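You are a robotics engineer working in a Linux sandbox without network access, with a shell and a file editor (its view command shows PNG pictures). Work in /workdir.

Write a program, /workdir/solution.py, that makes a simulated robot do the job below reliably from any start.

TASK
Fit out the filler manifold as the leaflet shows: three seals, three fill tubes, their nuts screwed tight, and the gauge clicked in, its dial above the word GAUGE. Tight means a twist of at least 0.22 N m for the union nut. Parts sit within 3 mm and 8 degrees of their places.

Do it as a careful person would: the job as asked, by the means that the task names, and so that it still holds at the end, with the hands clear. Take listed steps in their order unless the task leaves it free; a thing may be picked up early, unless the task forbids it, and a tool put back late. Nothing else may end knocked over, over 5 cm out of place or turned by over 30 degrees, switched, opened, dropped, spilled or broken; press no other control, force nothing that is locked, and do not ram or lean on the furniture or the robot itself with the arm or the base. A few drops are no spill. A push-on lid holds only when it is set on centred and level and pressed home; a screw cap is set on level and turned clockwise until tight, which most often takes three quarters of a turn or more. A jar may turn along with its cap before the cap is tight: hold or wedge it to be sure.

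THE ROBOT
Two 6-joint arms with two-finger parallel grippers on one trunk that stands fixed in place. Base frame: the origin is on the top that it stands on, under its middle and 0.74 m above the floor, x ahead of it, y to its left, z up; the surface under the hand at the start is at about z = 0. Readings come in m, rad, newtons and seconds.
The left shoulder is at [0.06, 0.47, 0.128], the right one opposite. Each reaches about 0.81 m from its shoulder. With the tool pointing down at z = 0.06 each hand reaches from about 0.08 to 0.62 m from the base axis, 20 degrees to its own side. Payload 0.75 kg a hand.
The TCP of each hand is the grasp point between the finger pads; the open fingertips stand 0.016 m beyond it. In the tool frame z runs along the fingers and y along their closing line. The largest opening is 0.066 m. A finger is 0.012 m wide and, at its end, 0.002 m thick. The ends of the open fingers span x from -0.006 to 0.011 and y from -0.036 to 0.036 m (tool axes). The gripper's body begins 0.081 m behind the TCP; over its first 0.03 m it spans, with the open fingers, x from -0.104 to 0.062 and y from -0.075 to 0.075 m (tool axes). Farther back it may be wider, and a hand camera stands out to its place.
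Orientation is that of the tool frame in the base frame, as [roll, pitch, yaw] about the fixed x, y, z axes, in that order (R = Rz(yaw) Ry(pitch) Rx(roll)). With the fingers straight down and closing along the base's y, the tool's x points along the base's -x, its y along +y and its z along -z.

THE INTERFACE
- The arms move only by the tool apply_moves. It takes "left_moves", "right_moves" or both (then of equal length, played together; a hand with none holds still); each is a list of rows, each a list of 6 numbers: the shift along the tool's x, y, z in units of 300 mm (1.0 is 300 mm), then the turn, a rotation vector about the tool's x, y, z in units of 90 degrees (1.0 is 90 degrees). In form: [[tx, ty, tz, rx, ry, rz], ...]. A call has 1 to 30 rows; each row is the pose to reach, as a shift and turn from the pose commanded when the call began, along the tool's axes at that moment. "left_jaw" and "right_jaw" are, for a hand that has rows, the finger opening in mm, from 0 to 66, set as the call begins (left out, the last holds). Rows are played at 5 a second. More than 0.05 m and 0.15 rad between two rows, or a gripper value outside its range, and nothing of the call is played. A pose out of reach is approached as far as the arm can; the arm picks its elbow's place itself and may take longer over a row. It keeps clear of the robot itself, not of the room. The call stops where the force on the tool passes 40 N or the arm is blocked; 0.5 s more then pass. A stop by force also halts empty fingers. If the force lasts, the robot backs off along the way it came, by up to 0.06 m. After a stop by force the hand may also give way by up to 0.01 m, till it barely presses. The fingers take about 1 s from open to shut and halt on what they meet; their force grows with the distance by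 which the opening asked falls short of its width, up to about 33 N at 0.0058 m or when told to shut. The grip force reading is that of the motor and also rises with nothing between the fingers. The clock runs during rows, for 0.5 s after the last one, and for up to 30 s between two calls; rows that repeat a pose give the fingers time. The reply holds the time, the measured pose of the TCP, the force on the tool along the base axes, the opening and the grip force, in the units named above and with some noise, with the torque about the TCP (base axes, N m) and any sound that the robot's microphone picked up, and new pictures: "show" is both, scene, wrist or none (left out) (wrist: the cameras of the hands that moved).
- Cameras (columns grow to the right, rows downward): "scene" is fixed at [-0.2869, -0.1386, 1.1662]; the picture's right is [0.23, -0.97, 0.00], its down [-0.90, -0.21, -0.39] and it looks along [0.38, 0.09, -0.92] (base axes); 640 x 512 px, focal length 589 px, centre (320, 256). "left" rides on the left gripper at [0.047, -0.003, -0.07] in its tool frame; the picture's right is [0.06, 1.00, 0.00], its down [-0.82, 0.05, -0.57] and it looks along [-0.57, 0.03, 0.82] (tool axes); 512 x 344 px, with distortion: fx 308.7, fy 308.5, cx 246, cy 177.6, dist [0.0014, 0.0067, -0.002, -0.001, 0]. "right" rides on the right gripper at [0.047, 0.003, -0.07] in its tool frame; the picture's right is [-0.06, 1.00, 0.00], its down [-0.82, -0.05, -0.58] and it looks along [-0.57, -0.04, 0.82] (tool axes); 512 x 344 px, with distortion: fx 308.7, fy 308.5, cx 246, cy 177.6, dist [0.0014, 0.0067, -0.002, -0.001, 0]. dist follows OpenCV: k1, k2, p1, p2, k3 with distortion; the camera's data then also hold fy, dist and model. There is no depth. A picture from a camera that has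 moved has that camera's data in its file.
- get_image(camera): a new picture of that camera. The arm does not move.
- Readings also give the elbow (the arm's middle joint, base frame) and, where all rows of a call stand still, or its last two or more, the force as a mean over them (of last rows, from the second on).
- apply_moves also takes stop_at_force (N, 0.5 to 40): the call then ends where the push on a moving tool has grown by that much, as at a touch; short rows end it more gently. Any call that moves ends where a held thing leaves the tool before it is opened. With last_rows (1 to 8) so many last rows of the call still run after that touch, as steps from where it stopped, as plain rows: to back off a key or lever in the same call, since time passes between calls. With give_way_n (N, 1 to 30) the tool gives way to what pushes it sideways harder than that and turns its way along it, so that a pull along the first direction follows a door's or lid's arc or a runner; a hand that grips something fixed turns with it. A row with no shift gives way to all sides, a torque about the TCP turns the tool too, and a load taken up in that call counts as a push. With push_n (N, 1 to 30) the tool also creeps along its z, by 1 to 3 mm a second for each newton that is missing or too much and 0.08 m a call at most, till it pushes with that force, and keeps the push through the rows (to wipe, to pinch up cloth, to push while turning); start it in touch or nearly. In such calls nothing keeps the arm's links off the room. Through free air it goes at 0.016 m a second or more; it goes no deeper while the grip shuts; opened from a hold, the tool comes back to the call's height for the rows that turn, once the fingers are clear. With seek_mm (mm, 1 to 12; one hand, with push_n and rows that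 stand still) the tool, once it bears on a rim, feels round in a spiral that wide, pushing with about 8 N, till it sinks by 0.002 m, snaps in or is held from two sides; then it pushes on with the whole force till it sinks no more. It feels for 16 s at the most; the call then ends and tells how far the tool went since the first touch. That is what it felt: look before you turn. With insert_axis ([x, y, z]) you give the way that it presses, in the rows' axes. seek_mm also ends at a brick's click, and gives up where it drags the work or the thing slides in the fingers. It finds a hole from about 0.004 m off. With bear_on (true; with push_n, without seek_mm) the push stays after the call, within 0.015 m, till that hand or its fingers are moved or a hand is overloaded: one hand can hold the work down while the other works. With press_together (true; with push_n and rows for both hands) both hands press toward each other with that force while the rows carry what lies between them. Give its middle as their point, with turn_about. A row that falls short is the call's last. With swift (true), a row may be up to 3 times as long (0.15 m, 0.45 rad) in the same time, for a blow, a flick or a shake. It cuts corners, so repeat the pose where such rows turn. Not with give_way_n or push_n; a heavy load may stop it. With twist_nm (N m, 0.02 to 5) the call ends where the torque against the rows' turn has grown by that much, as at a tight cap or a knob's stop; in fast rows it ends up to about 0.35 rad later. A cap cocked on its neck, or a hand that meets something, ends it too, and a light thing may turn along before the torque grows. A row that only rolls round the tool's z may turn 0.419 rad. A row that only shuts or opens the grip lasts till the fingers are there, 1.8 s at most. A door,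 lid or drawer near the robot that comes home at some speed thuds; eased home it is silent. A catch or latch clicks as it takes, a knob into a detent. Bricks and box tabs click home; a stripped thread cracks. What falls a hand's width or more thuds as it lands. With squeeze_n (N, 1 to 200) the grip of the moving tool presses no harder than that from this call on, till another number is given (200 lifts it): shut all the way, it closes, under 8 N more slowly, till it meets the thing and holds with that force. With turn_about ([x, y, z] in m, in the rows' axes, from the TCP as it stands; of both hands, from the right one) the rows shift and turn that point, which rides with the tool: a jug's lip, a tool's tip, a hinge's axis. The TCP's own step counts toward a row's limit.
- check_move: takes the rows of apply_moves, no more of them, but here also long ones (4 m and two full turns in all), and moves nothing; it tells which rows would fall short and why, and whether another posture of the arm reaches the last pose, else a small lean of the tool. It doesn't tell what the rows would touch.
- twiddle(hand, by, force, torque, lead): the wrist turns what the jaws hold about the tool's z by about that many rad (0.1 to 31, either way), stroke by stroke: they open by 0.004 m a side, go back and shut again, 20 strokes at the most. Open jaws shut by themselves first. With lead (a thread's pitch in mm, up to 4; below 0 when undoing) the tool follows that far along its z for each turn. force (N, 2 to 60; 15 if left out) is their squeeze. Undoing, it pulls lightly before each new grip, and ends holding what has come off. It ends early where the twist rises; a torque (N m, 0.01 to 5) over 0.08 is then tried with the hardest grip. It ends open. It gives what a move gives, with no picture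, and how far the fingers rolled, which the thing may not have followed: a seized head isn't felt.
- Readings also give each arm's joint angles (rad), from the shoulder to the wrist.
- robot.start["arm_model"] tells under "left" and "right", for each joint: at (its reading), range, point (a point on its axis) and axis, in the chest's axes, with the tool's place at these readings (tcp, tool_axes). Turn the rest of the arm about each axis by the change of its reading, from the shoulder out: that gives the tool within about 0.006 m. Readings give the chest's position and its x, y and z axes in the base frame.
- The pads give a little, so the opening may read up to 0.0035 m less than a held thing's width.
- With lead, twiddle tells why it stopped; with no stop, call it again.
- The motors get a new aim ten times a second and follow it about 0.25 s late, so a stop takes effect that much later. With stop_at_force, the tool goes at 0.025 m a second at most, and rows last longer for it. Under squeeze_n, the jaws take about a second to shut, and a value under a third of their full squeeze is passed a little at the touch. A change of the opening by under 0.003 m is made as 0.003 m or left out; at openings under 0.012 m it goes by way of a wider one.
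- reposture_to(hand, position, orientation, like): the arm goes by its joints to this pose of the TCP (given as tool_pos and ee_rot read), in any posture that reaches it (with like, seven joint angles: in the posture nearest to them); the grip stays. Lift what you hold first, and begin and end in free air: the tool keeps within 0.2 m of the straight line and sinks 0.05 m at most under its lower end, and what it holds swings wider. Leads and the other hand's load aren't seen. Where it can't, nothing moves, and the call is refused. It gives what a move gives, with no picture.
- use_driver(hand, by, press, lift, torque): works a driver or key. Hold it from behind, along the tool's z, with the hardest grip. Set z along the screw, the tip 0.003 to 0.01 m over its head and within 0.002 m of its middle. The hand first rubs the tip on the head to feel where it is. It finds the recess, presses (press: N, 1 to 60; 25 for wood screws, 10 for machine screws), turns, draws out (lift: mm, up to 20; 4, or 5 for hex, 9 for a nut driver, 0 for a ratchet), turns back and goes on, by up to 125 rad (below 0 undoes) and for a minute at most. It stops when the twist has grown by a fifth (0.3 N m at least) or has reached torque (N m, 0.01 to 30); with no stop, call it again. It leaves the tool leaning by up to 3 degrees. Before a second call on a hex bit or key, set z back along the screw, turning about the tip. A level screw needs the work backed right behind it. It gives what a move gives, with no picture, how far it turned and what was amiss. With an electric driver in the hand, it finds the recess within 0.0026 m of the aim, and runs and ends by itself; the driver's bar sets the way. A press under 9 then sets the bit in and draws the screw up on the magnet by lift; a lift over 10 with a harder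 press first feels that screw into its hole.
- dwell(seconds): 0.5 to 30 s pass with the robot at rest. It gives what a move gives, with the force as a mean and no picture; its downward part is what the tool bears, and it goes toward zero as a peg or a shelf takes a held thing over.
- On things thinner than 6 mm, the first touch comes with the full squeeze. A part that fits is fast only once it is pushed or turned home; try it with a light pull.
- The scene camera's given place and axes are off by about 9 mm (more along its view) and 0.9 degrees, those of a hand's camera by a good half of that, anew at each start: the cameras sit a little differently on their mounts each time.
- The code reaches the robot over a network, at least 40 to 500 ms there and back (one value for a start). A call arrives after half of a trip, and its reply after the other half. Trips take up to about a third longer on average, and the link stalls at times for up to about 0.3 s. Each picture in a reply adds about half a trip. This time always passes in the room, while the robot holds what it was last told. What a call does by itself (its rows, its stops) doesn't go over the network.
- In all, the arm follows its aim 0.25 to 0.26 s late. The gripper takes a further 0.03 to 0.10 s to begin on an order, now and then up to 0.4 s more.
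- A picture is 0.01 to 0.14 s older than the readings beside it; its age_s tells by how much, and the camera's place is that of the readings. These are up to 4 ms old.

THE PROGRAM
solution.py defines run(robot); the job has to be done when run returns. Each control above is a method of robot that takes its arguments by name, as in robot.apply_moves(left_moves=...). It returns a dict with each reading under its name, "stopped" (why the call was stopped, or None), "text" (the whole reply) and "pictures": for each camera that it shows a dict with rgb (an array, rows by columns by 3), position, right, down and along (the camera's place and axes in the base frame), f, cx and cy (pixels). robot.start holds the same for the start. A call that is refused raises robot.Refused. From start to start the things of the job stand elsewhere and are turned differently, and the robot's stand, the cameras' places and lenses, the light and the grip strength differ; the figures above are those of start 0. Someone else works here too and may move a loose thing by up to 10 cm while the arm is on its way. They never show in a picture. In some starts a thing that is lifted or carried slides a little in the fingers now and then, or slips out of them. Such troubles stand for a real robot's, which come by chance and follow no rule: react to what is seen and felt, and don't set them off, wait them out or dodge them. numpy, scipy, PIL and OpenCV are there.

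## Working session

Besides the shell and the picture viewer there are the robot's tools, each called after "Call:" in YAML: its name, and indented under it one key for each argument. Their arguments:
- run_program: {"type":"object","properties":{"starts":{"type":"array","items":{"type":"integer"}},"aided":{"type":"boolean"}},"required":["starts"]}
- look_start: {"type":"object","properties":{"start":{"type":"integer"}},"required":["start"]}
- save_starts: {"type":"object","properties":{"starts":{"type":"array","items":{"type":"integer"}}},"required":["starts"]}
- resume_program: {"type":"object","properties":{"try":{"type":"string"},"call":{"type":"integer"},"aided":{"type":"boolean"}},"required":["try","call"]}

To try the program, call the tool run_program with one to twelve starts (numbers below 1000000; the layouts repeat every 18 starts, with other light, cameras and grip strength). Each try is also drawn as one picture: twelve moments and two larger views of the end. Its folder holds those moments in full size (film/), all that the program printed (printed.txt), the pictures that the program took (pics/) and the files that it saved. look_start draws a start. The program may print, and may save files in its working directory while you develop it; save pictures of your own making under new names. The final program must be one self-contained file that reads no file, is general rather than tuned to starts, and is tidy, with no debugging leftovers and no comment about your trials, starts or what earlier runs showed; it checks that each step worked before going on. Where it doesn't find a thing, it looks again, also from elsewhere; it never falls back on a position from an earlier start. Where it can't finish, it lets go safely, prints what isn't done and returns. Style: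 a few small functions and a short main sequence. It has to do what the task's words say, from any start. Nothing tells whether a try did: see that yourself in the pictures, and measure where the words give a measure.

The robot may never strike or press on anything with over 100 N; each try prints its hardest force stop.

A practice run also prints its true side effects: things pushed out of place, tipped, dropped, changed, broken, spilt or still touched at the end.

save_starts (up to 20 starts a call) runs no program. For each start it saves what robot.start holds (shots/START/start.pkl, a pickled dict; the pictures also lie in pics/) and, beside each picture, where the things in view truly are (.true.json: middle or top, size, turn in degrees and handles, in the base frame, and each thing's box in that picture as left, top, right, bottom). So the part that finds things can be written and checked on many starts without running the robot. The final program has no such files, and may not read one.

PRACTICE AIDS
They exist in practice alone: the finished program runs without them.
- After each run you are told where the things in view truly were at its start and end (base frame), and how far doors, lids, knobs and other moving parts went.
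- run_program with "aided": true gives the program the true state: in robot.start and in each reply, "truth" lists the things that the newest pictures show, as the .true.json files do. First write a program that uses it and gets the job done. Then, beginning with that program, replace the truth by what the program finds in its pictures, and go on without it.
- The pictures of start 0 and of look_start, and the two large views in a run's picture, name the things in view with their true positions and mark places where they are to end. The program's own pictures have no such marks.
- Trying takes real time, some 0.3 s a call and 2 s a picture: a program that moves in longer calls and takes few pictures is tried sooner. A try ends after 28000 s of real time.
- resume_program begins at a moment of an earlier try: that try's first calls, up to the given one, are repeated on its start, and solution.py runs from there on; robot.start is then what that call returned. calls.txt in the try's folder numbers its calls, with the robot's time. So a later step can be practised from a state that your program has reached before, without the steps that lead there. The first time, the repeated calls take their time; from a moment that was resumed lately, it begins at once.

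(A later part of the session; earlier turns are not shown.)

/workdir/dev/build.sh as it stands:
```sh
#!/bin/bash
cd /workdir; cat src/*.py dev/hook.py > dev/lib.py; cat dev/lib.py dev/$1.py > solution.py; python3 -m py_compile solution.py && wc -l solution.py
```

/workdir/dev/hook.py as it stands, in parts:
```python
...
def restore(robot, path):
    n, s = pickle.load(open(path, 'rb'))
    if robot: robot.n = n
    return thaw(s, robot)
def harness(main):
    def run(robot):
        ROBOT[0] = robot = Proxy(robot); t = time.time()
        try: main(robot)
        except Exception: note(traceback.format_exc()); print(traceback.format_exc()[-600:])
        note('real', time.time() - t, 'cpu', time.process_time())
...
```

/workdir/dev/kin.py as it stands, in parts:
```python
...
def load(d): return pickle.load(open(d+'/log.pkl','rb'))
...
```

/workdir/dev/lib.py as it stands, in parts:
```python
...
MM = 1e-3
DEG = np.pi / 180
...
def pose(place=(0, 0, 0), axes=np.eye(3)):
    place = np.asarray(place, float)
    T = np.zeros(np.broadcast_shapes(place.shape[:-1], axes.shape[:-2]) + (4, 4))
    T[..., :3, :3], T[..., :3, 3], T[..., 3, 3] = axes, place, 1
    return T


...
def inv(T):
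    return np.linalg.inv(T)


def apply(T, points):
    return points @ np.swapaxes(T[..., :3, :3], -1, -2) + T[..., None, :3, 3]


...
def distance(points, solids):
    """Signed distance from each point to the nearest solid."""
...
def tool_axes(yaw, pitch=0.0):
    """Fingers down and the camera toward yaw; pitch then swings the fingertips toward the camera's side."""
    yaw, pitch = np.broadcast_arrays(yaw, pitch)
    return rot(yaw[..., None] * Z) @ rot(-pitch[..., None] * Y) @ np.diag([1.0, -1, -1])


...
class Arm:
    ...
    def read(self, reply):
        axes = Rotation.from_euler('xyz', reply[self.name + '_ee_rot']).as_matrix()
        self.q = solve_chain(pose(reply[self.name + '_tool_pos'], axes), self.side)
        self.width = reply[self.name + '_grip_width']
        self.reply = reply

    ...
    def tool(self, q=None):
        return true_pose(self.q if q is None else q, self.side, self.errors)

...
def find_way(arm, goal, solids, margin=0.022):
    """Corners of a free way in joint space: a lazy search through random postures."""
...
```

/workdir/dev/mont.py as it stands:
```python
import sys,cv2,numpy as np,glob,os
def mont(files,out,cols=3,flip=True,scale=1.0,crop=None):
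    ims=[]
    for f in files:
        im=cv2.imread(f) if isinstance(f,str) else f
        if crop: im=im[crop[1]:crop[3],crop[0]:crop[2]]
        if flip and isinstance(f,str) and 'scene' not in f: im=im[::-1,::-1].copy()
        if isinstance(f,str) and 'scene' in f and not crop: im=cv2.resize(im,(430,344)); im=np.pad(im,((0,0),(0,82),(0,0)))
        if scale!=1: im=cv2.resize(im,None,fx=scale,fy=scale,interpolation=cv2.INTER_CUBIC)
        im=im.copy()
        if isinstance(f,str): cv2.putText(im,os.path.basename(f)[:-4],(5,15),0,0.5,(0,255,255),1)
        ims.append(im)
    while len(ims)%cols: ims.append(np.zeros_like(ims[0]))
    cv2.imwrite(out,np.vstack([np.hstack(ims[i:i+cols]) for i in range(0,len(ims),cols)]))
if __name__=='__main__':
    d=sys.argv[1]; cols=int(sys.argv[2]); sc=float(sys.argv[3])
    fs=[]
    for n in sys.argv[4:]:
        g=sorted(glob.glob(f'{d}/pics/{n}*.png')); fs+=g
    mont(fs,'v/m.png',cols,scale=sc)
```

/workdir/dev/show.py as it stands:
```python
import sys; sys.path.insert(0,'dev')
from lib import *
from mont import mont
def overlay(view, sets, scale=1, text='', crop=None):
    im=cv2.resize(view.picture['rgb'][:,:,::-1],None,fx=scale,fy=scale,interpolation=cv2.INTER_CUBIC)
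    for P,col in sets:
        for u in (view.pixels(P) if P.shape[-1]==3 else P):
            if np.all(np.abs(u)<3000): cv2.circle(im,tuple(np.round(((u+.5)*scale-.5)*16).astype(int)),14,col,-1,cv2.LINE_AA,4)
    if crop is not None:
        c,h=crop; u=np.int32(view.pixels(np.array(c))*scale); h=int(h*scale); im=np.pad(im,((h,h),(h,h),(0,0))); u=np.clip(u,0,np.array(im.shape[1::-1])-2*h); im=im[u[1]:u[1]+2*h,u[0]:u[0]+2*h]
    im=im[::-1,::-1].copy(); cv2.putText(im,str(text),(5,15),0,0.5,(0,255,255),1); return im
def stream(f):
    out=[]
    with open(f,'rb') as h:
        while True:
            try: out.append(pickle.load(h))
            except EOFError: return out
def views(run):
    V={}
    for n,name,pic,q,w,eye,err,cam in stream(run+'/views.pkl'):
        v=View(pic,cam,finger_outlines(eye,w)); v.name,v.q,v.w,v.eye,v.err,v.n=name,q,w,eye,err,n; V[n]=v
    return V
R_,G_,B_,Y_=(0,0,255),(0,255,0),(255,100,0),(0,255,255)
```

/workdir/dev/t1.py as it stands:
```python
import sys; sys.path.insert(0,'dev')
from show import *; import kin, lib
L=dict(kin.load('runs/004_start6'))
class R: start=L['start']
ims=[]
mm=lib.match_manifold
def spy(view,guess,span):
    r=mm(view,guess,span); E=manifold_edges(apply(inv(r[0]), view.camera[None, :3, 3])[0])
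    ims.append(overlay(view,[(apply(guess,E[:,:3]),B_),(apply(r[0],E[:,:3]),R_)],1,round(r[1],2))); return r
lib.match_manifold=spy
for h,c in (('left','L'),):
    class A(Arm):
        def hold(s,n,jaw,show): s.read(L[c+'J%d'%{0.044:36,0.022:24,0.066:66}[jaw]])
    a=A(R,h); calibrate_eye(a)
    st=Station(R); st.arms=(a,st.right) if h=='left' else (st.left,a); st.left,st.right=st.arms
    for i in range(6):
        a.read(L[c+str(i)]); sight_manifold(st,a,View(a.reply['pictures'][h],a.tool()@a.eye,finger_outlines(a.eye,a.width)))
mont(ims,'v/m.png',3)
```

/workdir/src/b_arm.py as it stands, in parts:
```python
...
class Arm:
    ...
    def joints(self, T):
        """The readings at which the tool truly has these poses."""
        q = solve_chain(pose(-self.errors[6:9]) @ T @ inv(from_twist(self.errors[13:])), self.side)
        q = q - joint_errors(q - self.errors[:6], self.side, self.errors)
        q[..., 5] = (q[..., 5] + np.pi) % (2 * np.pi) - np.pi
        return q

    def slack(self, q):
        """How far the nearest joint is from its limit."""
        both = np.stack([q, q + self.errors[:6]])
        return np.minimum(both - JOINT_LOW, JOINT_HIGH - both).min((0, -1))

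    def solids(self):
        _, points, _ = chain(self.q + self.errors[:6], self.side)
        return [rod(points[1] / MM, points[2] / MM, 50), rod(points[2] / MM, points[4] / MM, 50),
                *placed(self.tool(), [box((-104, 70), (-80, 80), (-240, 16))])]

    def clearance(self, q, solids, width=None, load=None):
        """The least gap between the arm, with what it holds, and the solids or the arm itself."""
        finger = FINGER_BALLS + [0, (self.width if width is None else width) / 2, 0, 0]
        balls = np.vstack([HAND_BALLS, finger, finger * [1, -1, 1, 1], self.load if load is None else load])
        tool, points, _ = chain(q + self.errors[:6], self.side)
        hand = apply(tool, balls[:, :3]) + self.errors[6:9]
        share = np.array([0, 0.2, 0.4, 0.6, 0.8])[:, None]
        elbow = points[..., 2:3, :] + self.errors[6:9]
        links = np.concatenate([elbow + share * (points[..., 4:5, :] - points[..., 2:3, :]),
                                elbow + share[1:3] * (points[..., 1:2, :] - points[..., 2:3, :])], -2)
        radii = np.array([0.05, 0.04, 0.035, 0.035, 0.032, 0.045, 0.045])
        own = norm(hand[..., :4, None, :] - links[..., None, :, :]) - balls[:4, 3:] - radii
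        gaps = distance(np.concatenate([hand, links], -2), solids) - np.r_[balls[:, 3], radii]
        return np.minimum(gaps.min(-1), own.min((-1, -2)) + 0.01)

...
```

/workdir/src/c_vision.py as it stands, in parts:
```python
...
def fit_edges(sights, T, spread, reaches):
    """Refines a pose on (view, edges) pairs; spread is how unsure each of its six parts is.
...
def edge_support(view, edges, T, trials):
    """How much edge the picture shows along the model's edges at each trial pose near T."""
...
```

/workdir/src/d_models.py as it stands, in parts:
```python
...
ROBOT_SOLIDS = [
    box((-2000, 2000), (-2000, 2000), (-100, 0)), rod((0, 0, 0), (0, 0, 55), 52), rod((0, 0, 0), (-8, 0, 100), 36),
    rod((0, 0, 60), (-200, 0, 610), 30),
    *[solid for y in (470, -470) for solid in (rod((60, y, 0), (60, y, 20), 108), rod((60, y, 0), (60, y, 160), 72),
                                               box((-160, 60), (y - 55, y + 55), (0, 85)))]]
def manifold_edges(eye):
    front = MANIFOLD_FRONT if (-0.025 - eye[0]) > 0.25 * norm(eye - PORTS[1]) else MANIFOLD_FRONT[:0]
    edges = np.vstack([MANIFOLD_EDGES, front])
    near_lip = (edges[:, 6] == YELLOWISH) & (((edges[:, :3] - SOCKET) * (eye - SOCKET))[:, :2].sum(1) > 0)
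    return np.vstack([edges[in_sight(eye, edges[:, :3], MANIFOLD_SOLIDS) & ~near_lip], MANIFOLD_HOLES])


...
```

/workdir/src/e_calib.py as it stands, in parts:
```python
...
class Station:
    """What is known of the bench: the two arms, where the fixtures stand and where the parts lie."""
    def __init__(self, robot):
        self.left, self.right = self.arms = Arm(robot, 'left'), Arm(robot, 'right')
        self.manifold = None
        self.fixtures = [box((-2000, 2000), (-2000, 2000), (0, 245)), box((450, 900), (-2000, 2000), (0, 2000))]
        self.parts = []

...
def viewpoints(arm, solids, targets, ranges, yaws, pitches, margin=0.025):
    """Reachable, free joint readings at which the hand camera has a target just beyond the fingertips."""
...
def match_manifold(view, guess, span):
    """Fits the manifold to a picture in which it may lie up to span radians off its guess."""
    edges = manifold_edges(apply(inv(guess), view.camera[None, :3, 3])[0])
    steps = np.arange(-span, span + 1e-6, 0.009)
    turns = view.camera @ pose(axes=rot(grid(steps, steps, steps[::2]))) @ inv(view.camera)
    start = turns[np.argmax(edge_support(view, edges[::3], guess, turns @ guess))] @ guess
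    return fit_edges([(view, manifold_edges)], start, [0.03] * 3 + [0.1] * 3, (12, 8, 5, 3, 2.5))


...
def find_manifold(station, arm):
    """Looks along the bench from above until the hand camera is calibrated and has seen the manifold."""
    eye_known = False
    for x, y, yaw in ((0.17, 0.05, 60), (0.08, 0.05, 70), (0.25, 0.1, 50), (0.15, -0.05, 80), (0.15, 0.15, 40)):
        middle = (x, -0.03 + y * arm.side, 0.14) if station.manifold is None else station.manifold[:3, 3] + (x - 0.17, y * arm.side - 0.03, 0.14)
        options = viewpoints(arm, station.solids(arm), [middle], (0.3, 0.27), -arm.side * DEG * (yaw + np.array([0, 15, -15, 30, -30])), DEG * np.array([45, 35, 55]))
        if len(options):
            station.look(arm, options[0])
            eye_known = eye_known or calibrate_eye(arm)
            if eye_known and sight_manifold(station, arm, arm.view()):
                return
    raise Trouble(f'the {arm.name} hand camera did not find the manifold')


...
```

View /workdir/v/m.png

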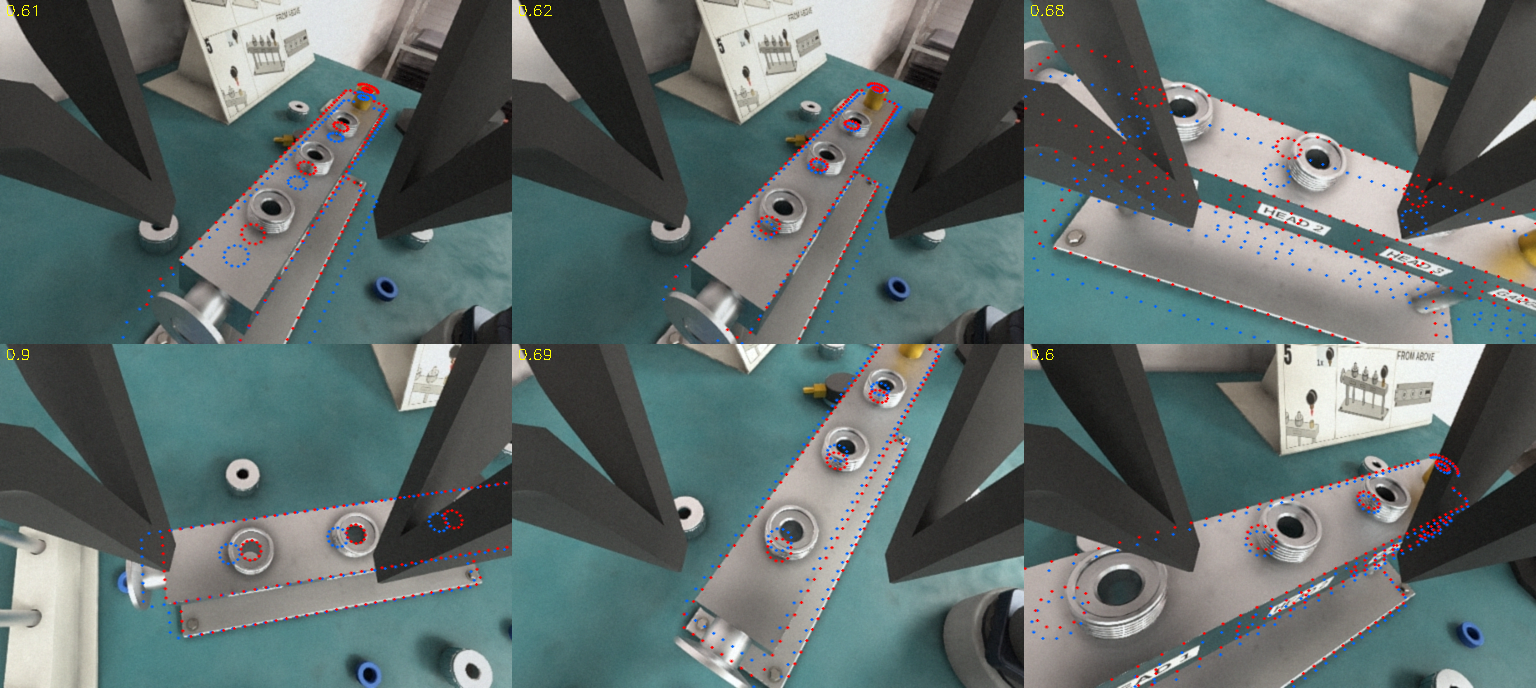

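```bash
cd /workdir; python3 - <<'E'
s=open('/workdir/src/e_calib.py').read()
s=s.replace("""    return fit_edges([(view, manifold_edges)], start, [0.03] * 3 + [0.1] * 3, (12, 8, 5, 3, 2.5))
""","""    spread = [0.03] * 3 + [0.1] * 3
    T = fit_edges([(view, manifold_edges)], start, spread, (12, 8, 5))[0]
    across = edges[np.abs(edges[:, 4]) < 0.9]
    slides = T @ pose(np.outer(np.arange(-0.05, 0.05, MM), Y))
    T, share, covariance = fit_edges([(view, manifold_edges)], slides[np.argmax(edge_support(view, across, T, slides))], spread, (6, 4, 2.5))
    return T, min(share, 0.1 + fit_edges([(view, lambda eye: across)], T, [1e-6] * 6, [2.5])[1]), covariance
""")
open('/workdir/src/e_calib.py','w').write(s)
E
dev/build.sh x1; python3 dev/t1.py
```

```text
805 solution.py
[] eye left 1.0 [ 0.437 -2.39   6.259  2.413  4.638 -5.115]
[] sight left 0 0 None
[] sight left 2 0.8983 [ 219.399  -10.327   -3.838   23.104 -100.68  -133.103]
[] solve [ 0.18  -0.017 -0.11 ] rms 0.0208 0.0498
[] sight left 1 0.9574 [ 192.98   -15.941   -1.105   17.878   -0.21  -109.038]
[] solve [ 0.199 -0.021 -0.034] rms 0.0624 0.1324
[] sight left 1 0.9029 [197.687 -21.61    0.079  -7.449   3.607 -36.616]
[] solve [ 0.2   -0.016 -0.019] rms 0.167 0.3688
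[] sight left 1 0.9034 [199.57  -16.228   0.17    0.303  -0.493 -20.872]
[] solve [ 0.2   -0.016 -0.02 ] rms 0.2371 0.6477
[] sight left 1 0.8857 [199.431 -16.478  -0.182  -0.198  -0.038 -17.647]
[] solve [ 0.2   -0.016 -0.02 ] rms 0.3179 0.7949
```

Call:
run_program:
  starts: [0,9,5,13]

```text
start 0: the program ran to its end; ended at 0 s after 0 calls; force stops 0; side effects: none; picture: runs/009_start0/film.png
truly, at the start (base frame, m): tube seal middle [0.374, -0.033, 0.005], turned 160.0 degrees; fill tube middle [0.135, 0.26, 0.089], turned -90.0 degrees; tube seal middle [0.085, -0.097, 0.005], turned 148.0 degrees; fill tube middle [0.2, 0.26, 0.089], turned -90.0 degrees; tube seal middle [0.102, -0.197, 0.005], turned 59.0 degrees; fill tube middle [0.265, 0.26, 0.089], turned -90.0 degrees; union nut middle [0.091, -0.31, 0.012], turned -39.0 degrees; union nut middle [0.201, -0.285, 0.012], turned -139.0 degrees; union nut middle [0.015, -0.246, 0.012], turned 47.0 degrees; pressure gauge middle [0.275, -0.48, 0.012], turned 135.0 degrees; leaflet middle [0.462, -0.394, 0.133], turned -89.0 degrees
truly, at the end (base frame, m): tube seal middle [0.374, -0.033, 0.005], turned 160.0 degrees; fill tube middle [0.135, 0.26, 0.089], turned -90.0 degrees; tube seal middle [0.085, -0.097, 0.005], turned 148.0 degrees; fill tube middle [0.2, 0.26, 0.089], turned -90.0 degrees; tube seal middle [0.102, -0.197, 0.005], turned 59.0 degrees; fill tube middle [0.265, 0.26, 0.089], turned -90.0 degrees; union nut middle [0.091, -0.31, 0.012], turned -39.0 degrees; union nut middle [0.201, -0.285, 0.012], turned -139.0 degrees; union nut middle [0.015, -0.246, 0.012], turned 47.0 degrees; pressure gauge middle [0.275, -0.48, 0.012], turned 135.0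 degrees; leaflet middle [0.462, -0.394, 0.133], turned -89.0 degrees
Traceback (most recent call last):
  File "solution.py", line 796, in run
    try: main(robot)
         ~~~~^^^^^^^
  File "solution.py", line 804, in run
    calibrate(st, arm); note(arm.name, arm.errors / MM)
    ~~~~~~~~~^^^^^^^^^
  File "solution.py", line 728, in calibrate
    find_manifold(station, arm)
    ~~~~~~~~~~~~~^^^^^^^^^^^^^^
  File "solution.py", line 715, in find_manifold
    raise Trouble(f'the {arm.name} hand camera did not find the manifold')
<run_path>.Trouble: the right hand camera did not find the manifold

start 9: the program ran to its end; ended at 0 s after 0 calls; force stops 0; side effects: none; picture: runs/009_start9/film.png
truly, at the start (base frame, m): tube seal middle [0.156, 0.101, 0.005], turned -96.0 degrees; fill tube middle [-0.015, 0.31, 0.089], turned -90.0 degrees; tube seal middle [0.174, 0.224, 0.005], turned -129.0 degrees; fill tube middle [0.05, 0.31, 0.089], turned -90.0 degrees; tube seal middle [0.165, 0.039, 0.005], turned -141.0 degrees; fill tube middle [0.115, 0.31, 0.089], turned -90.0 degrees; union nut middle [0.027, -0.25, 0.012], turned 36.0 degrees; union nut middle [0.175, -0.092, 0.012], turned 123.0 degrees; union nut middle [0.123, -0.239, 0.012], turned -104.0 degrees; pressure gauge middle [-0.124, -0.131, 0.012], turned 72.0 degrees; leaflet middle [0.346, -0.319, 0.133], turned -87.0 degrees
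truly, at the end (base frame, m): tube seal middle [0.156, 0.101, 0.005], turned -96.0 degrees; fill tube middle [-0.015, 0.31, 0.089], turned -90.0 degrees; tube seal middle [0.174, 0.224, 0.005], turned -129.0 degrees; fill tube middle [0.05, 0.31, 0.089], turned -90.0 degrees; tube seal middle [0.165, 0.039, 0.005], turned -141.0 degrees; fill tube middle [0.115, 0.31, 0.089], turned -90.0 degrees; union nut middle [0.027, -0.25, 0.012], turned 36.0 degrees; union nut middle [0.175, -0.092, 0.012], turned 123.0 degrees; union nut middle [0.123, -0.239, 0.012], turned -104.0 degrees; pressure gauge middle [-0.124, -0.131, 0.012], turned 72.0 degrees; leaflet middle [0.346, -0.319, 0.133], turned -87.0 degrees
 arm.errors / MM)
    ~~~~~~~~~^^^^^^^^^
  File "solution.py", line 727, in calibrate
    station.take_turn(arm)
    ~~~~~~~~~~~~~~~~~^^^^^
  File "solution.py", line 621, in take_turn
    self.go(idle, rest)
    ~~~~~~~^^^^^^^^^^^^
  File "solution.py", line 610, in go
    arm.travel(q, self.solids(arm), **options)
    ~~~~~~~~~~^^^^^^^^^^^^^^^^^^^^^^^^^^^^^^^^
  File "solution.py", line 306, in travel
    corners = find_way(self, goal, solids)
  File "solution.py", line 353, in find_way
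    raise Trouble(f'the {arm.name} arm has no free way')
<run_path>.Trouble: the left arm has no free way

start 5: the program ran to its end; ended at 2 s after 1 calls; force stops 0; side effects: none; picture: runs/009_start5/film.png
truly, at the start (base frame, m): tube seal middle [0.174, 0.348, 0.005], turned -164.0 degrees; fill tube middle [0.085, 0.21, 0.089], turned -90.0 degrees; tube seal middle [0.28, 0.066, 0.005], turned 155.0 degrees; fill tube middle [0.15, 0.21, 0.089], turned -90.0 degrees; tube seal middle [0.141, -0.354, 0.005], turned 21.0 degrees; fill tube middle [0.215, 0.21, 0.089], turned -90.0 degrees; union nut middle [0.234, -0.298, 0.012], turned -96.0 degrees; union nut middle [-0.039, -0.264, 0.012], turned -86.0 degrees; union nut middle [0.351, -0.114, 0.012], turned 110.0 degrees; pressure gauge middle [0.037, -0.254, 0.012], turned -176.0 degrees; leaflet middle [0.423, -0.48, 0.133], turned -88.0 degrees
truly, at the end (base frame, m): tube seal middle [0.174, 0.348, 0.005], turned -164.0 degrees; fill tube middle [0.085, 0.21, 0.089], turned -90.0 degrees; tube seal middle [0.28, 0.066, 0.005], turned 155.0 degrees; fill tube middle [0.15, 0.21, 0.089], turned -90.0 degrees; tube seal middle [0.141, -0.354, 0.005], turned 21.0 degrees; fill tube middle [0.215, 0.21, 0.089], turned -90.0 degrees; union nut middle [0.234, -0.298, 0.012], turned -96.0 degrees; union nut middle [-0.039, -0.264, 0.012], turned -86.0 degrees; union nut middle [0.351, -0.114, 0.012], turned 110.0 degrees; pressure gauge middle [0.037, -0.254, 0.012], turned -176.0 degrees; leaflet middle [0.423, -0.48, 0.133], turned -88.0 degrees
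Traceback (most recent call last):
  File "solution.py", line 796, in run
    try: main(robot)
         ~~~~^^^^^^^
  File "solution.py", line 804, in run
    calibrate(st, arm); note(arm.name, arm.errors / MM)
    ~~~~~~~~~^^^^^^^^^
  File "solution.py", line 728, in calibrate
    find_manifold(station, arm)
    ~~~~~~~~~~~~~^^^^^^^^^^^^^^
  File "solution.py", line 715, in find_manifold
    raise Trouble(f'the {arm.name} hand camera did not find the manifold')
<run_path>.Trouble: the right hand camera did not find the manifold

start 13: the program ran to its end; ended at 0 s after 0 calls; force stops 0; side effects: none; picture: runs/009_start13/film.png
truly, at the start (base frame, m): tube seal middle [0.285, 0.394, 0.005], turned 172.0 degrees; fill tube middle [0.135, 0.31, 0.089], turned -90.0 degrees; tube seal middle [0.348, 0.197, 0.005], turned 156.0 degrees; fill tube middle [0.2, 0.31, 0.089], turned -90.0 degrees; tube seal middle [0.109, -0.006, 0.005], turned -16.0 degrees; fill tube middle [0.265, 0.31, 0.089], turned -90.0 degrees; union nut middle [0.342, -0.155, 0.012], turned -68.0 degrees; union nut middle [0.202, -0.429, 0.012], turned -103.0 degrees; union nut middle [0.361, -0.01, 0.012], turned -89.0 degrees; pressure gauge middle [0.309, -0.068, 0.012], turned 65.0 degrees; leaflet middle [0.511, -0.327, 0.133], turned -91.0 degrees
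truly, at the end (base frame, m): tube seal middle [0.285, 0.394, 0.005], turned 172.0 degrees; fill tube middle [0.135, 0.31, 0.089], turned -90.0 degrees; tube seal middle [0.348, 0.197, 0.005], turned 156.0 degrees; fill tube middle [0.2, 0.31, 0.089], turned -90.0 degrees; tube seal middle [0.109, -0.006, 0.005], turned -16.0 degrees; fill tube middle [0.265, 0.31, 0.089], turned -90.0 degrees; union nut middle [0.342, -0.155, 0.012], turned -68.0 degrees; union nut middle [0.202, -0.429, 0.012], turned -103.0 degrees; union nut middle [0.361, -0.01, 0.012], turned -89.0 degrees; pressure gauge middle [0.309, -0.068, 0.012], turned 65.0 degrees; leaflet middle [0.511, -0.327, 0.133], turned -91.0 degrees
 arm.errors / MM)
    ~~~~~~~~~^^^^^^^^^
  File "solution.py", line 727, in calibrate
    station.take_turn(arm)
    ~~~~~~~~~~~~~~~~~^^^^^
  File "solution.py", line 621, in take_turn
    self.go(idle, rest)
    ~~~~~~~^^^^^^^^^^^^
  File "solution.py", line 610, in go
    arm.travel(q, self.solids(arm), **options)
    ~~~~~~~~~~^^^^^^^^^^^^^^^^^^^^^^^^^^^^^^^^
  File "solution.py", line 306, in travel
    corners = find_way(self, goal, solids)
  File "solution.py", line 353, in find_way
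    raise Trouble(f'the {arm.name} arm has no free way')
<run_path>.Trouble: the left arm has no free way
```

```bash
cd /workdir; python3 - <<'E'
s=open('/workdir/src/b_arm.py').read()
s=s.replace("""        gaps = distance(np.concatenate([hand, links], -2), solids) - np.r_[balls[:, 3], radii]""","""        gaps = distance(np.concatenate([hand, links[..., :6, :]], -2), solids) - np.r_[balls[:, 3], radii[:6]]""")
open('/workdir/src/b_arm.py','w').write(s)
E
dev/build.sh x1; cat > dev/t2.py <<'E'
import sys; sys.path.insert(0,'dev')
from show import *
for i in range(18):
    class R: start=pickle.load(open(f'shots/{i}/start.pkl','rb'))
    st=Station(R); out=[]
    for arm in st.arms:
        rest = arm.joints(pose((0.27, 0.47 * arm.side, 0.34), tool_axes(np.pi, -0.1)))
        out.append((arm.clearance(arm.q,st.solids(arm)),arm.clearance(rest,st.solids(arm)),arm.slack(rest)))
    print(i,np.array(out).ravel())
arm=st.right
for yaw in range(0,360,30):
  for pitch in (0,25,45):
    axes=tool_axes(yaw*DEG,pitch*DEG); q=arm.joints(pose((0.17,-0.15,0.36),axes)); print(yaw,pitch,q,round(arm.slack(q),2),round(arm.clearance(q,ROBOT_SOLIDS),3),round(arm.clearance(q,st.fixtures),3)) if yaw in(0,30,60,90,120,240) else 0
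E
python3 dev/t2.py
```

```text
805 solution.py
0 [0.035 0.058 0.278 0.038 0.058 0.278]
1 [0.03  0.058 0.278 0.018 0.058 0.278]
2 [0.029 0.058 0.278 0.03  0.058 0.278]
3 [0.035 0.058 0.278 0.03  0.058 0.278]
4 [0.03  0.058 0.278 0.03  0.058 0.278]
5 [-0.062  0.058  0.278  0.     0.058  0.278]
6 [ 0.035  0.058  0.278 -0.003  0.058  0.278]
7 [0.035 0.058 0.278 0.041 0.058 0.278]
8 [0.029 0.058 0.278 0.029 0.058 0.278]
9 [0.03  0.058 0.278 0.019 0.058 0.278]
10 [-0.061  0.058  0.278  0.03   0.058  0.278]
11 [-0.061  0.058  0.278  0.028  0.058  0.278]
12 [0.03  0.058 0.278 0.03  0.058 0.278]
13 [0.03  0.058 0.278 0.009 0.058 0.278]
14 [-0.061  0.058  0.278 -0.025  0.058  0.278]
15 [-0.061  0.058  0.278  0.031  0.058  0.278]
16 [0.03  0.058 0.278 0.005 0.058 0.278]
17 [-0.062  0.058  0.278  0.014  0.058  0.278]
0 0 [ 1.24   0.035  1.073 -0.     2.034 -1.902] 0.12 0.031 0.031
0 25 [ 1.491 -0.058  1.254 -0.458  1.877 -1.806] 0.27 0.047 0.047
0 45 [ 1.668 -0.099  1.439 -0.808  1.802 -1.669] 0.35 0.051 0.051
30 0 [ 1.24   0.035  1.073 -0.     2.034 -2.425] 0.12 0.02 0.02
30 25 [ 1.439 -0.196  1.401 -0.343  1.654 -2.304] 0.5 0.046 0.046
30 45 [ 1.62  -0.334  1.668 -0.689  1.422 -2.077] 0.73 0.065 0.065
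60 0 [ 1.24   0.035  1.073 -0.     2.034 -2.949] 0.05 -0.011 -0.011
60 25 [ 1.303 -0.274  1.476 -0.107  1.516 -2.903] 0.1 0.039 0.039
60 45 [ 1.374 -0.486  1.786 -0.258  1.097 -2.786] 0.21 0.064 0.064
90 0 [1.24  0.035 1.073 0.    2.034 2.81 ] 0.12 -0.005 -0.005
90 25 [ 1.134 -0.261  1.465  0.18   1.539  2.736] 0.26 0.04 0.04
90 45 [ 1.019 -0.46   1.768  0.416  1.162  2.557] 0.44 0.065 0.065
120 0 [1.24  0.035 1.073 0.    2.034 2.287] 0.12 0.03 0.03
120 25 [ 1.018 -0.164  1.369  0.385  1.708  2.163] 0.44 0.049 0.049
120 45 [ 0.831 -0.276  1.617  0.741  1.524  1.949] 0.63 0.065 0.065
240 0 [1.24  0.035 1.073 0.    2.034 0.193] 0.12 0.041 0.041
240 25 [1.201 0.374 0.653 0.116 2.544 0.236] -0.39 -0.016 -0.016
240 45 [1.183 0.712 0.196 0.65  2.983 0.741] -0.83 -0.003 -0.011
```

```bash
cd /workdir; sed -i 's/box((450, 900), (-2000, 2000), (0, 2000))/box((480, 900), (-2000, 2000), (0, 2000))/' src/e_calib.py; dev/build.sh x1; cat > dev/t2.py <<'E'
import sys; sys.path.insert(0,'dev')
from show import *
for i in range(18):
    class R: start=pickle.load(open(f'shots/{i}/start.pkl','rb'))
    st=Station(R); out=[]; t=time.time()
    arm=st.left; rest = arm.joints(pose((0.27, 0.47 * arm.side, 0.34), tool_axes(np.pi, -0.1))); out.append(len(find_way(arm,rest,st.solids(arm)))); arm.q=rest; arm=st.right
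    for x, y, yaw in ((0.17, 0.05, 60), (0.08, 0.05, 70), (0.25, 0.1, 50), (0.15, -0.05, 80), (0.15, 0.15, 40)):
        o=viewpoints(arm, st.solids(arm), [(x, -0.03 + y * arm.side, 0.14)], (0.33, 0.3), -arm.side * DEG * (yaw + np.array([0, 15, -15, 30, -30])), DEG * np.array([45, 35, 55]))
        out.append((len(o),len(find_way(arm,o[0],st.solids(arm))) if len(o) else 0))
    print(i,out,round(time.time()-t,2))
E
python3 dev/t2.py
```

```text
805 solution.py
0 [2, (24, 2), (24, 2), (28, 2), (24, 2), (22, 2)] 0.02
1 [3, (24, 2), (24, 2), (28, 2), (24, 2), (22, 2)] 0.04
2 [2, (24, 2), (24, 2), (28, 2), (24, 2), (22, 2)] 0.02
3 [2, (24, 2), (24, 2), (28, 2), (24, 2), (22, 2)] 0.02
4 [2, (24, 2), (24, 2), (28, 2), (24, 2), (21, 2)] 0.02
5 [2, (24, 2), (24, 2), (28, 2), (24, 2), (21, 2)] 0.02
6 [2, (24, 2), (24, 2), (28, 2), (24, 2), (21, 2)] 0.02
7 [2, (24, 2), (24, 2), (28, 2), (24, 2), (21, 2)] 0.02
8 [3, (24, 2), (24, 2), (28, 2), (24, 2), (22, 2)] 0.04
9 [2, (24, 2), (24, 2), (28, 2), (24, 2), (21, 2)] 0.02
10 [2, (24, 2), (24, 2), (28, 2), (24, 2), (21, 2)] 0.02
11 [2, (24, 2), (24, 2), (28, 2), (24, 2), (21, 2)] 0.02
12 [2, (24, 2), (24, 2), (28, 2), (24, 2), (22, 2)] 0.02
13 [2, (24, 2), (24, 2), (28, 2), (24, 2), (22, 2)] 0.02
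14 [2, (24, 2), (24, 2), (28, 2), (24, 3), (22, 2)] 0.04
15 [2, (24, 2), (24, 2), (28, 2), (24, 2), (22, 2)] 0.02
16 [2, (24, 2), (24, 2), (28, 2), (24, 2), (21, 2)] 0.02
17 [2, (24, 2), (24, 2), (28, 2), (24, 2), (21, 2)] 0.02
```

```bash
cd /workdir; sed -i 's/\[middle\], (0.3, 0.27)/[middle], (0.33, 0.3)/' src/e_calib.py; sed -i 's/print(traceback.format_exc()\[-600:\])/print(traceback.format_exc()[-160:])/' dev/hook.py; dev/build.sh x1
```

```text
805 solution.py
```

Call:
run_program:
  starts: [0,9,13]

```text
start 0: the program ran to its end; ended at 153 s after 43 calls; force stops 0; side effects: none; picture: runs/010_start0/film.png
truly, at the start (base frame, m): tube seal middle [0.374, -0.033, 0.005], turned 160.0 degrees; fill tube middle [0.135, 0.26, 0.089], turned -90.0 degrees; tube seal middle [0.085, -0.097, 0.005], turned 148.0 degrees; fill tube middle [0.2, 0.26, 0.089], turned -90.0 degrees; tube seal middle [0.102, -0.197, 0.005], turned 59.0 degrees; fill tube middle [0.265, 0.26, 0.089], turned -90.0 degrees; union nut middle [0.091, -0.31, 0.012], turned -39.0 degrees; union nut middle [0.201, -0.285, 0.012], turned -139.0 degrees; union nut middle [0.015, -0.246, 0.012], turned 47.0 degrees; pressure gauge middle [0.275, -0.48, 0.012], turned 135.0 degrees; leaflet middle [0.462, -0.394, 0.133], turned -89.0 degrees
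truly, at the end (base frame, m): tube seal middle [0.374, -0.033, 0.005], turned 160.0 degrees; fill tube middle [0.135, 0.26, 0.089], turned -90.0 degrees; tube seal middle [0.085, -0.097, 0.005], turned 148.0 degrees; fill tube middle [0.2, 0.26, 0.089], turned -90.0 degrees; tube seal middle [0.102, -0.197, 0.005], turned 59.0 degrees; fill tube middle [0.265, 0.26, 0.089], turned -90.0 degrees; union nut middle [0.091, -0.31, 0.012], turned -39.0 degrees; union nut middle [0.201, -0.285, 0.012], turned -139.0 degrees; union nut middle [0.015, -0.246, 0.012], turned 47.0 degrees; pressure gauge middle [0.275, -0.48, 0.012], turned 135.0 degrees; leaflet middle [0.462, -0.394, 0.133], turned -89.0 degrees

start 9: the program ran to its end; ended at 150 s after 42 calls; force stops 0; side effects: none; picture: runs/010_start9/film.png
truly, at the start (base frame, m): tube seal middle [0.156, 0.101, 0.005], turned -96.0 degrees; fill tube middle [-0.015, 0.31, 0.089], turned -90.0 degrees; tube seal middle [0.174, 0.224, 0.005], turned -129.0 degrees; fill tube middle [0.05, 0.31, 0.089], turned -90.0 degrees; tube seal middle [0.165, 0.039, 0.005], turned -141.0 degrees; fill tube middle [0.115, 0.31, 0.089], turned -90.0 degrees; union nut middle [0.027, -0.25, 0.012], turned 36.0 degrees; union nut middle [0.175, -0.092, 0.012], turned 123.0 degrees; union nut middle [0.123, -0.239, 0.012], turned -104.0 degrees; pressure gauge middle [-0.124, -0.131, 0.012], turned 72.0 degrees; leaflet middle [0.346, -0.319, 0.133], turned -87.0 degrees
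truly, at the end (base frame, m): tube seal middle [0.156, 0.101, 0.005], turned -96.0 degrees; fill tube middle [-0.015, 0.31, 0.089], turned -90.0 degrees; tube seal middle [0.174, 0.224, 0.005], turned -129.0 degrees; fill tube middle [0.05, 0.31, 0.089], turned -90.0 degrees; tube seal middle [0.165, 0.039, 0.005], turned -141.0 degrees; fill tube middle [0.115, 0.31, 0.089], turned -90.0 degrees; union nut middle [0.027, -0.25, 0.012], turned 36.0 degrees; union nut middle [0.175, -0.092, 0.012], turned 123.0 degrees; union nut middle [0.123, -0.239, 0.012], turned -104.0 degrees; pressure gauge middle [-0.124, -0.131, 0.012], turned 72.0 degrees; leaflet middle [0.346, -0.319, 0.133], turned -87.0 degrees

start 13: the program ran to its end; ended at 153 s after 46 calls; force stops 0; side effects: none; picture: runs/010_start13/film.png
truly, at the start (base frame, m): tube seal middle [0.285, 0.394, 0.005], turned 172.0 degrees; fill tube middle [0.135, 0.31, 0.089], turned -90.0 degrees; tube seal middle [0.348, 0.197, 0.005], turned 156.0 degrees; fill tube middle [0.2, 0.31, 0.089], turned -90.0 degrees; tube seal middle [0.109, -0.006, 0.005], turned -16.0 degrees; fill tube middle [0.265, 0.31, 0.089], turned -90.0 degrees; union nut middle [0.342, -0.155, 0.012], turned -68.0 degrees; union nut middle [0.202, -0.429, 0.012], turned -103.0 degrees; union nut middle [0.361, -0.01, 0.012], turned -89.0 degrees; pressure gauge middle [0.309, -0.068, 0.012], turned 65.0 degrees; leaflet middle [0.511, -0.327, 0.133], turned -91.0 degrees
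truly, at the end (base frame, m): tube seal middle [0.285, 0.394, 0.005], turned 172.0 degrees; fill tube middle [0.135, 0.31, 0.089], turned -90.0 degrees; tube seal middle [0.348, 0.197, 0.005], turned 156.0 degrees; fill tube middle [0.2, 0.31, 0.089], turned -90.0 degrees; tube seal middle [0.109, -0.006, 0.005], turned -16.0 degrees; fill tube middle [0.265, 0.31, 0.089], turned -90.0 degrees; union nut middle [0.342, -0.155, 0.012], turned -68.0 degrees; union nut middle [0.202, -0.429, 0.012], turned -103.0 degrees; union nut middle [0.361, -0.01, 0.012], turned -89.0 degrees; pressure gauge middle [0.309, -0.068, 0.012], turned 65.0 degrees; leaflet middle [0.511, -0.327, 0.133], turned -91.0 degrees
```

```bash
cd /workdir; for s in 0 9 13; do grep -E "sight|eye" runs/010_start$s/notes.txt | awk '{printf "%s ", ($2=="eye"?"eye"$4:$5)}'; echo; grep solve runs/010_start$s/notes.txt | tail -1; tail -5 runs/010_start$s/notes.txt | grep -v -E "sight|solve"; grep TEXT runs/010_start$s/notes.txt|head -5; done; grep -E "sight" runs/010_start9/notes.txt | head -12; cat > dev/t3.py <<'E'
import sys; sys.path.insert(0,'dev')
from show import *
run=sys.argv[1]; V=views(run); st=restore(None,run+'/cal.ck'); ims=[]
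for n,v in V.items():
    arm=st.left if v.name=='left' else st.right; v.camera=arm.tool(v.q)@arm.eye
    E=manifold_edges(apply(inv(st.manifold), v.camera[None, :3, 3])[0]); ims.append(overlay(v,[(apply(st.manifold,E[::2,:3]),R_)],1,n))
mont(ims[:6]+ims[11:17],'v/m.png',4,scale=0.85)
E
python3 dev/t3.py runs/010_start9
```

```text
eye0.9391 0.9769 0.7944 0.7371 0.7616 0.9814 0.9955 0.9673 0.9292 0.9333 0.97 0.9697 eye0.9529 0.4684 0 0.8164 0.8865 0.9611 1.0 0.9817 0.9508 0.8938 0.9255 0.891 1.0 0.9442 
[43] solve [ 0.219 -0.01   0.006] rms 0.6899 2.0443
[43] left [-12.761   3.944  -1.659  12.153 -17.389  26.459   0.392  -0.748   0.626   0.055  -0.432  -0.006   0.904  -0.258   0.215   0.483   0.951   3.721  -0.182]
[43] CHECKPOINT cal
[43] real 166.6327 cpu 6.7773
eye0.9391 0.9883 0.7198 0.9806 0.9018 0.9041 0.9176 0.719 0.7288 0.9057 0.9064 0.8408 eye0.8763 0 0 0.7424 0.8438 0.9762 0.9527 0.9932 0.7547 0.9799 0.7849 0.8359 0.9664 0.984 
[42] solve [0.06  0.04  0.002] rms 1.2793 5.8643
[42] left [  5.028 -10.025   2.856  -2.544  -7.49   16.999  -0.131   0.203  -1.651  -0.396  -2.13   -5.452  -1.699   0.591  -0.52   -0.054  -0.659  -0.768  -0.118]
[42] CHECKPOINT cal
[42] real 171.6451 cpu 7.3296
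eye0.8622 0.9624 0.7571 0.6117 0.9372 0.9157 0.8065 0.938 0.8925 0.9185 0.8021 0.871 eye0.9594 0 0 0.5196 0.9081 0.7286 0.9819 0.9829 0.9427 0.9464 0.9933 0.9866 0.9632 0.9811 0.9551 
[46] solve [ 0.21   0.04  -0.002] rms 0.8816 3.8893
[46] left [ -4.883  -1.216 -11.617  28.965   6.019 -23.107  -0.159   1.847  -0.895  -0.137   0.26    1.01   -3.014   0.02   -0.115   0.785   3.148   4.04    0.159]
[46] CHECKPOINT cal
[46] real 160.7032 cpu 7.2396
[6] sight right 2 0.9883 [ 55.583  54.526  11.307  34.839  43.01  -46.995]
[7] sight right 1 0.7198 [ 66.945  34.105  -1.321 -12.825  -0.308 -41.189]
[8] sight right 1 0.9806 [62.292 43.987 -0.793  3.713  2.102 -2.704]
[10] sight right 1 0.9018 [60.609 42.482  0.165  2.352  3.062  2.136]
[12] sight right 1 0.9041 [59.285 40.702  2.311  2.052  5.053  1.624]
[15] sight right 1 0.9176 [59.548 39.838 -1.387 -0.284 -3.668  4.898]
[16] sight right 1 0.719 [58.871 40.348 -0.506  0.784  5.298  4.818]
[17] sight right 1 0.7288 [ 61.587  40.413  -0.399   1.729 -13.19    5.136]
[18] sight right 1 0.9057 [59.117 40.873 -0.33   2.993 -0.536  2.942]
[19] sight right 1 0.9064 [58.719 40.61  -0.534  1.494 -0.162  2.912]
[21] sight right 1 0.8408 [58.012 40.661 -0.045  0.09   9.383  4.141]
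[27] sight left 0 0 None
```

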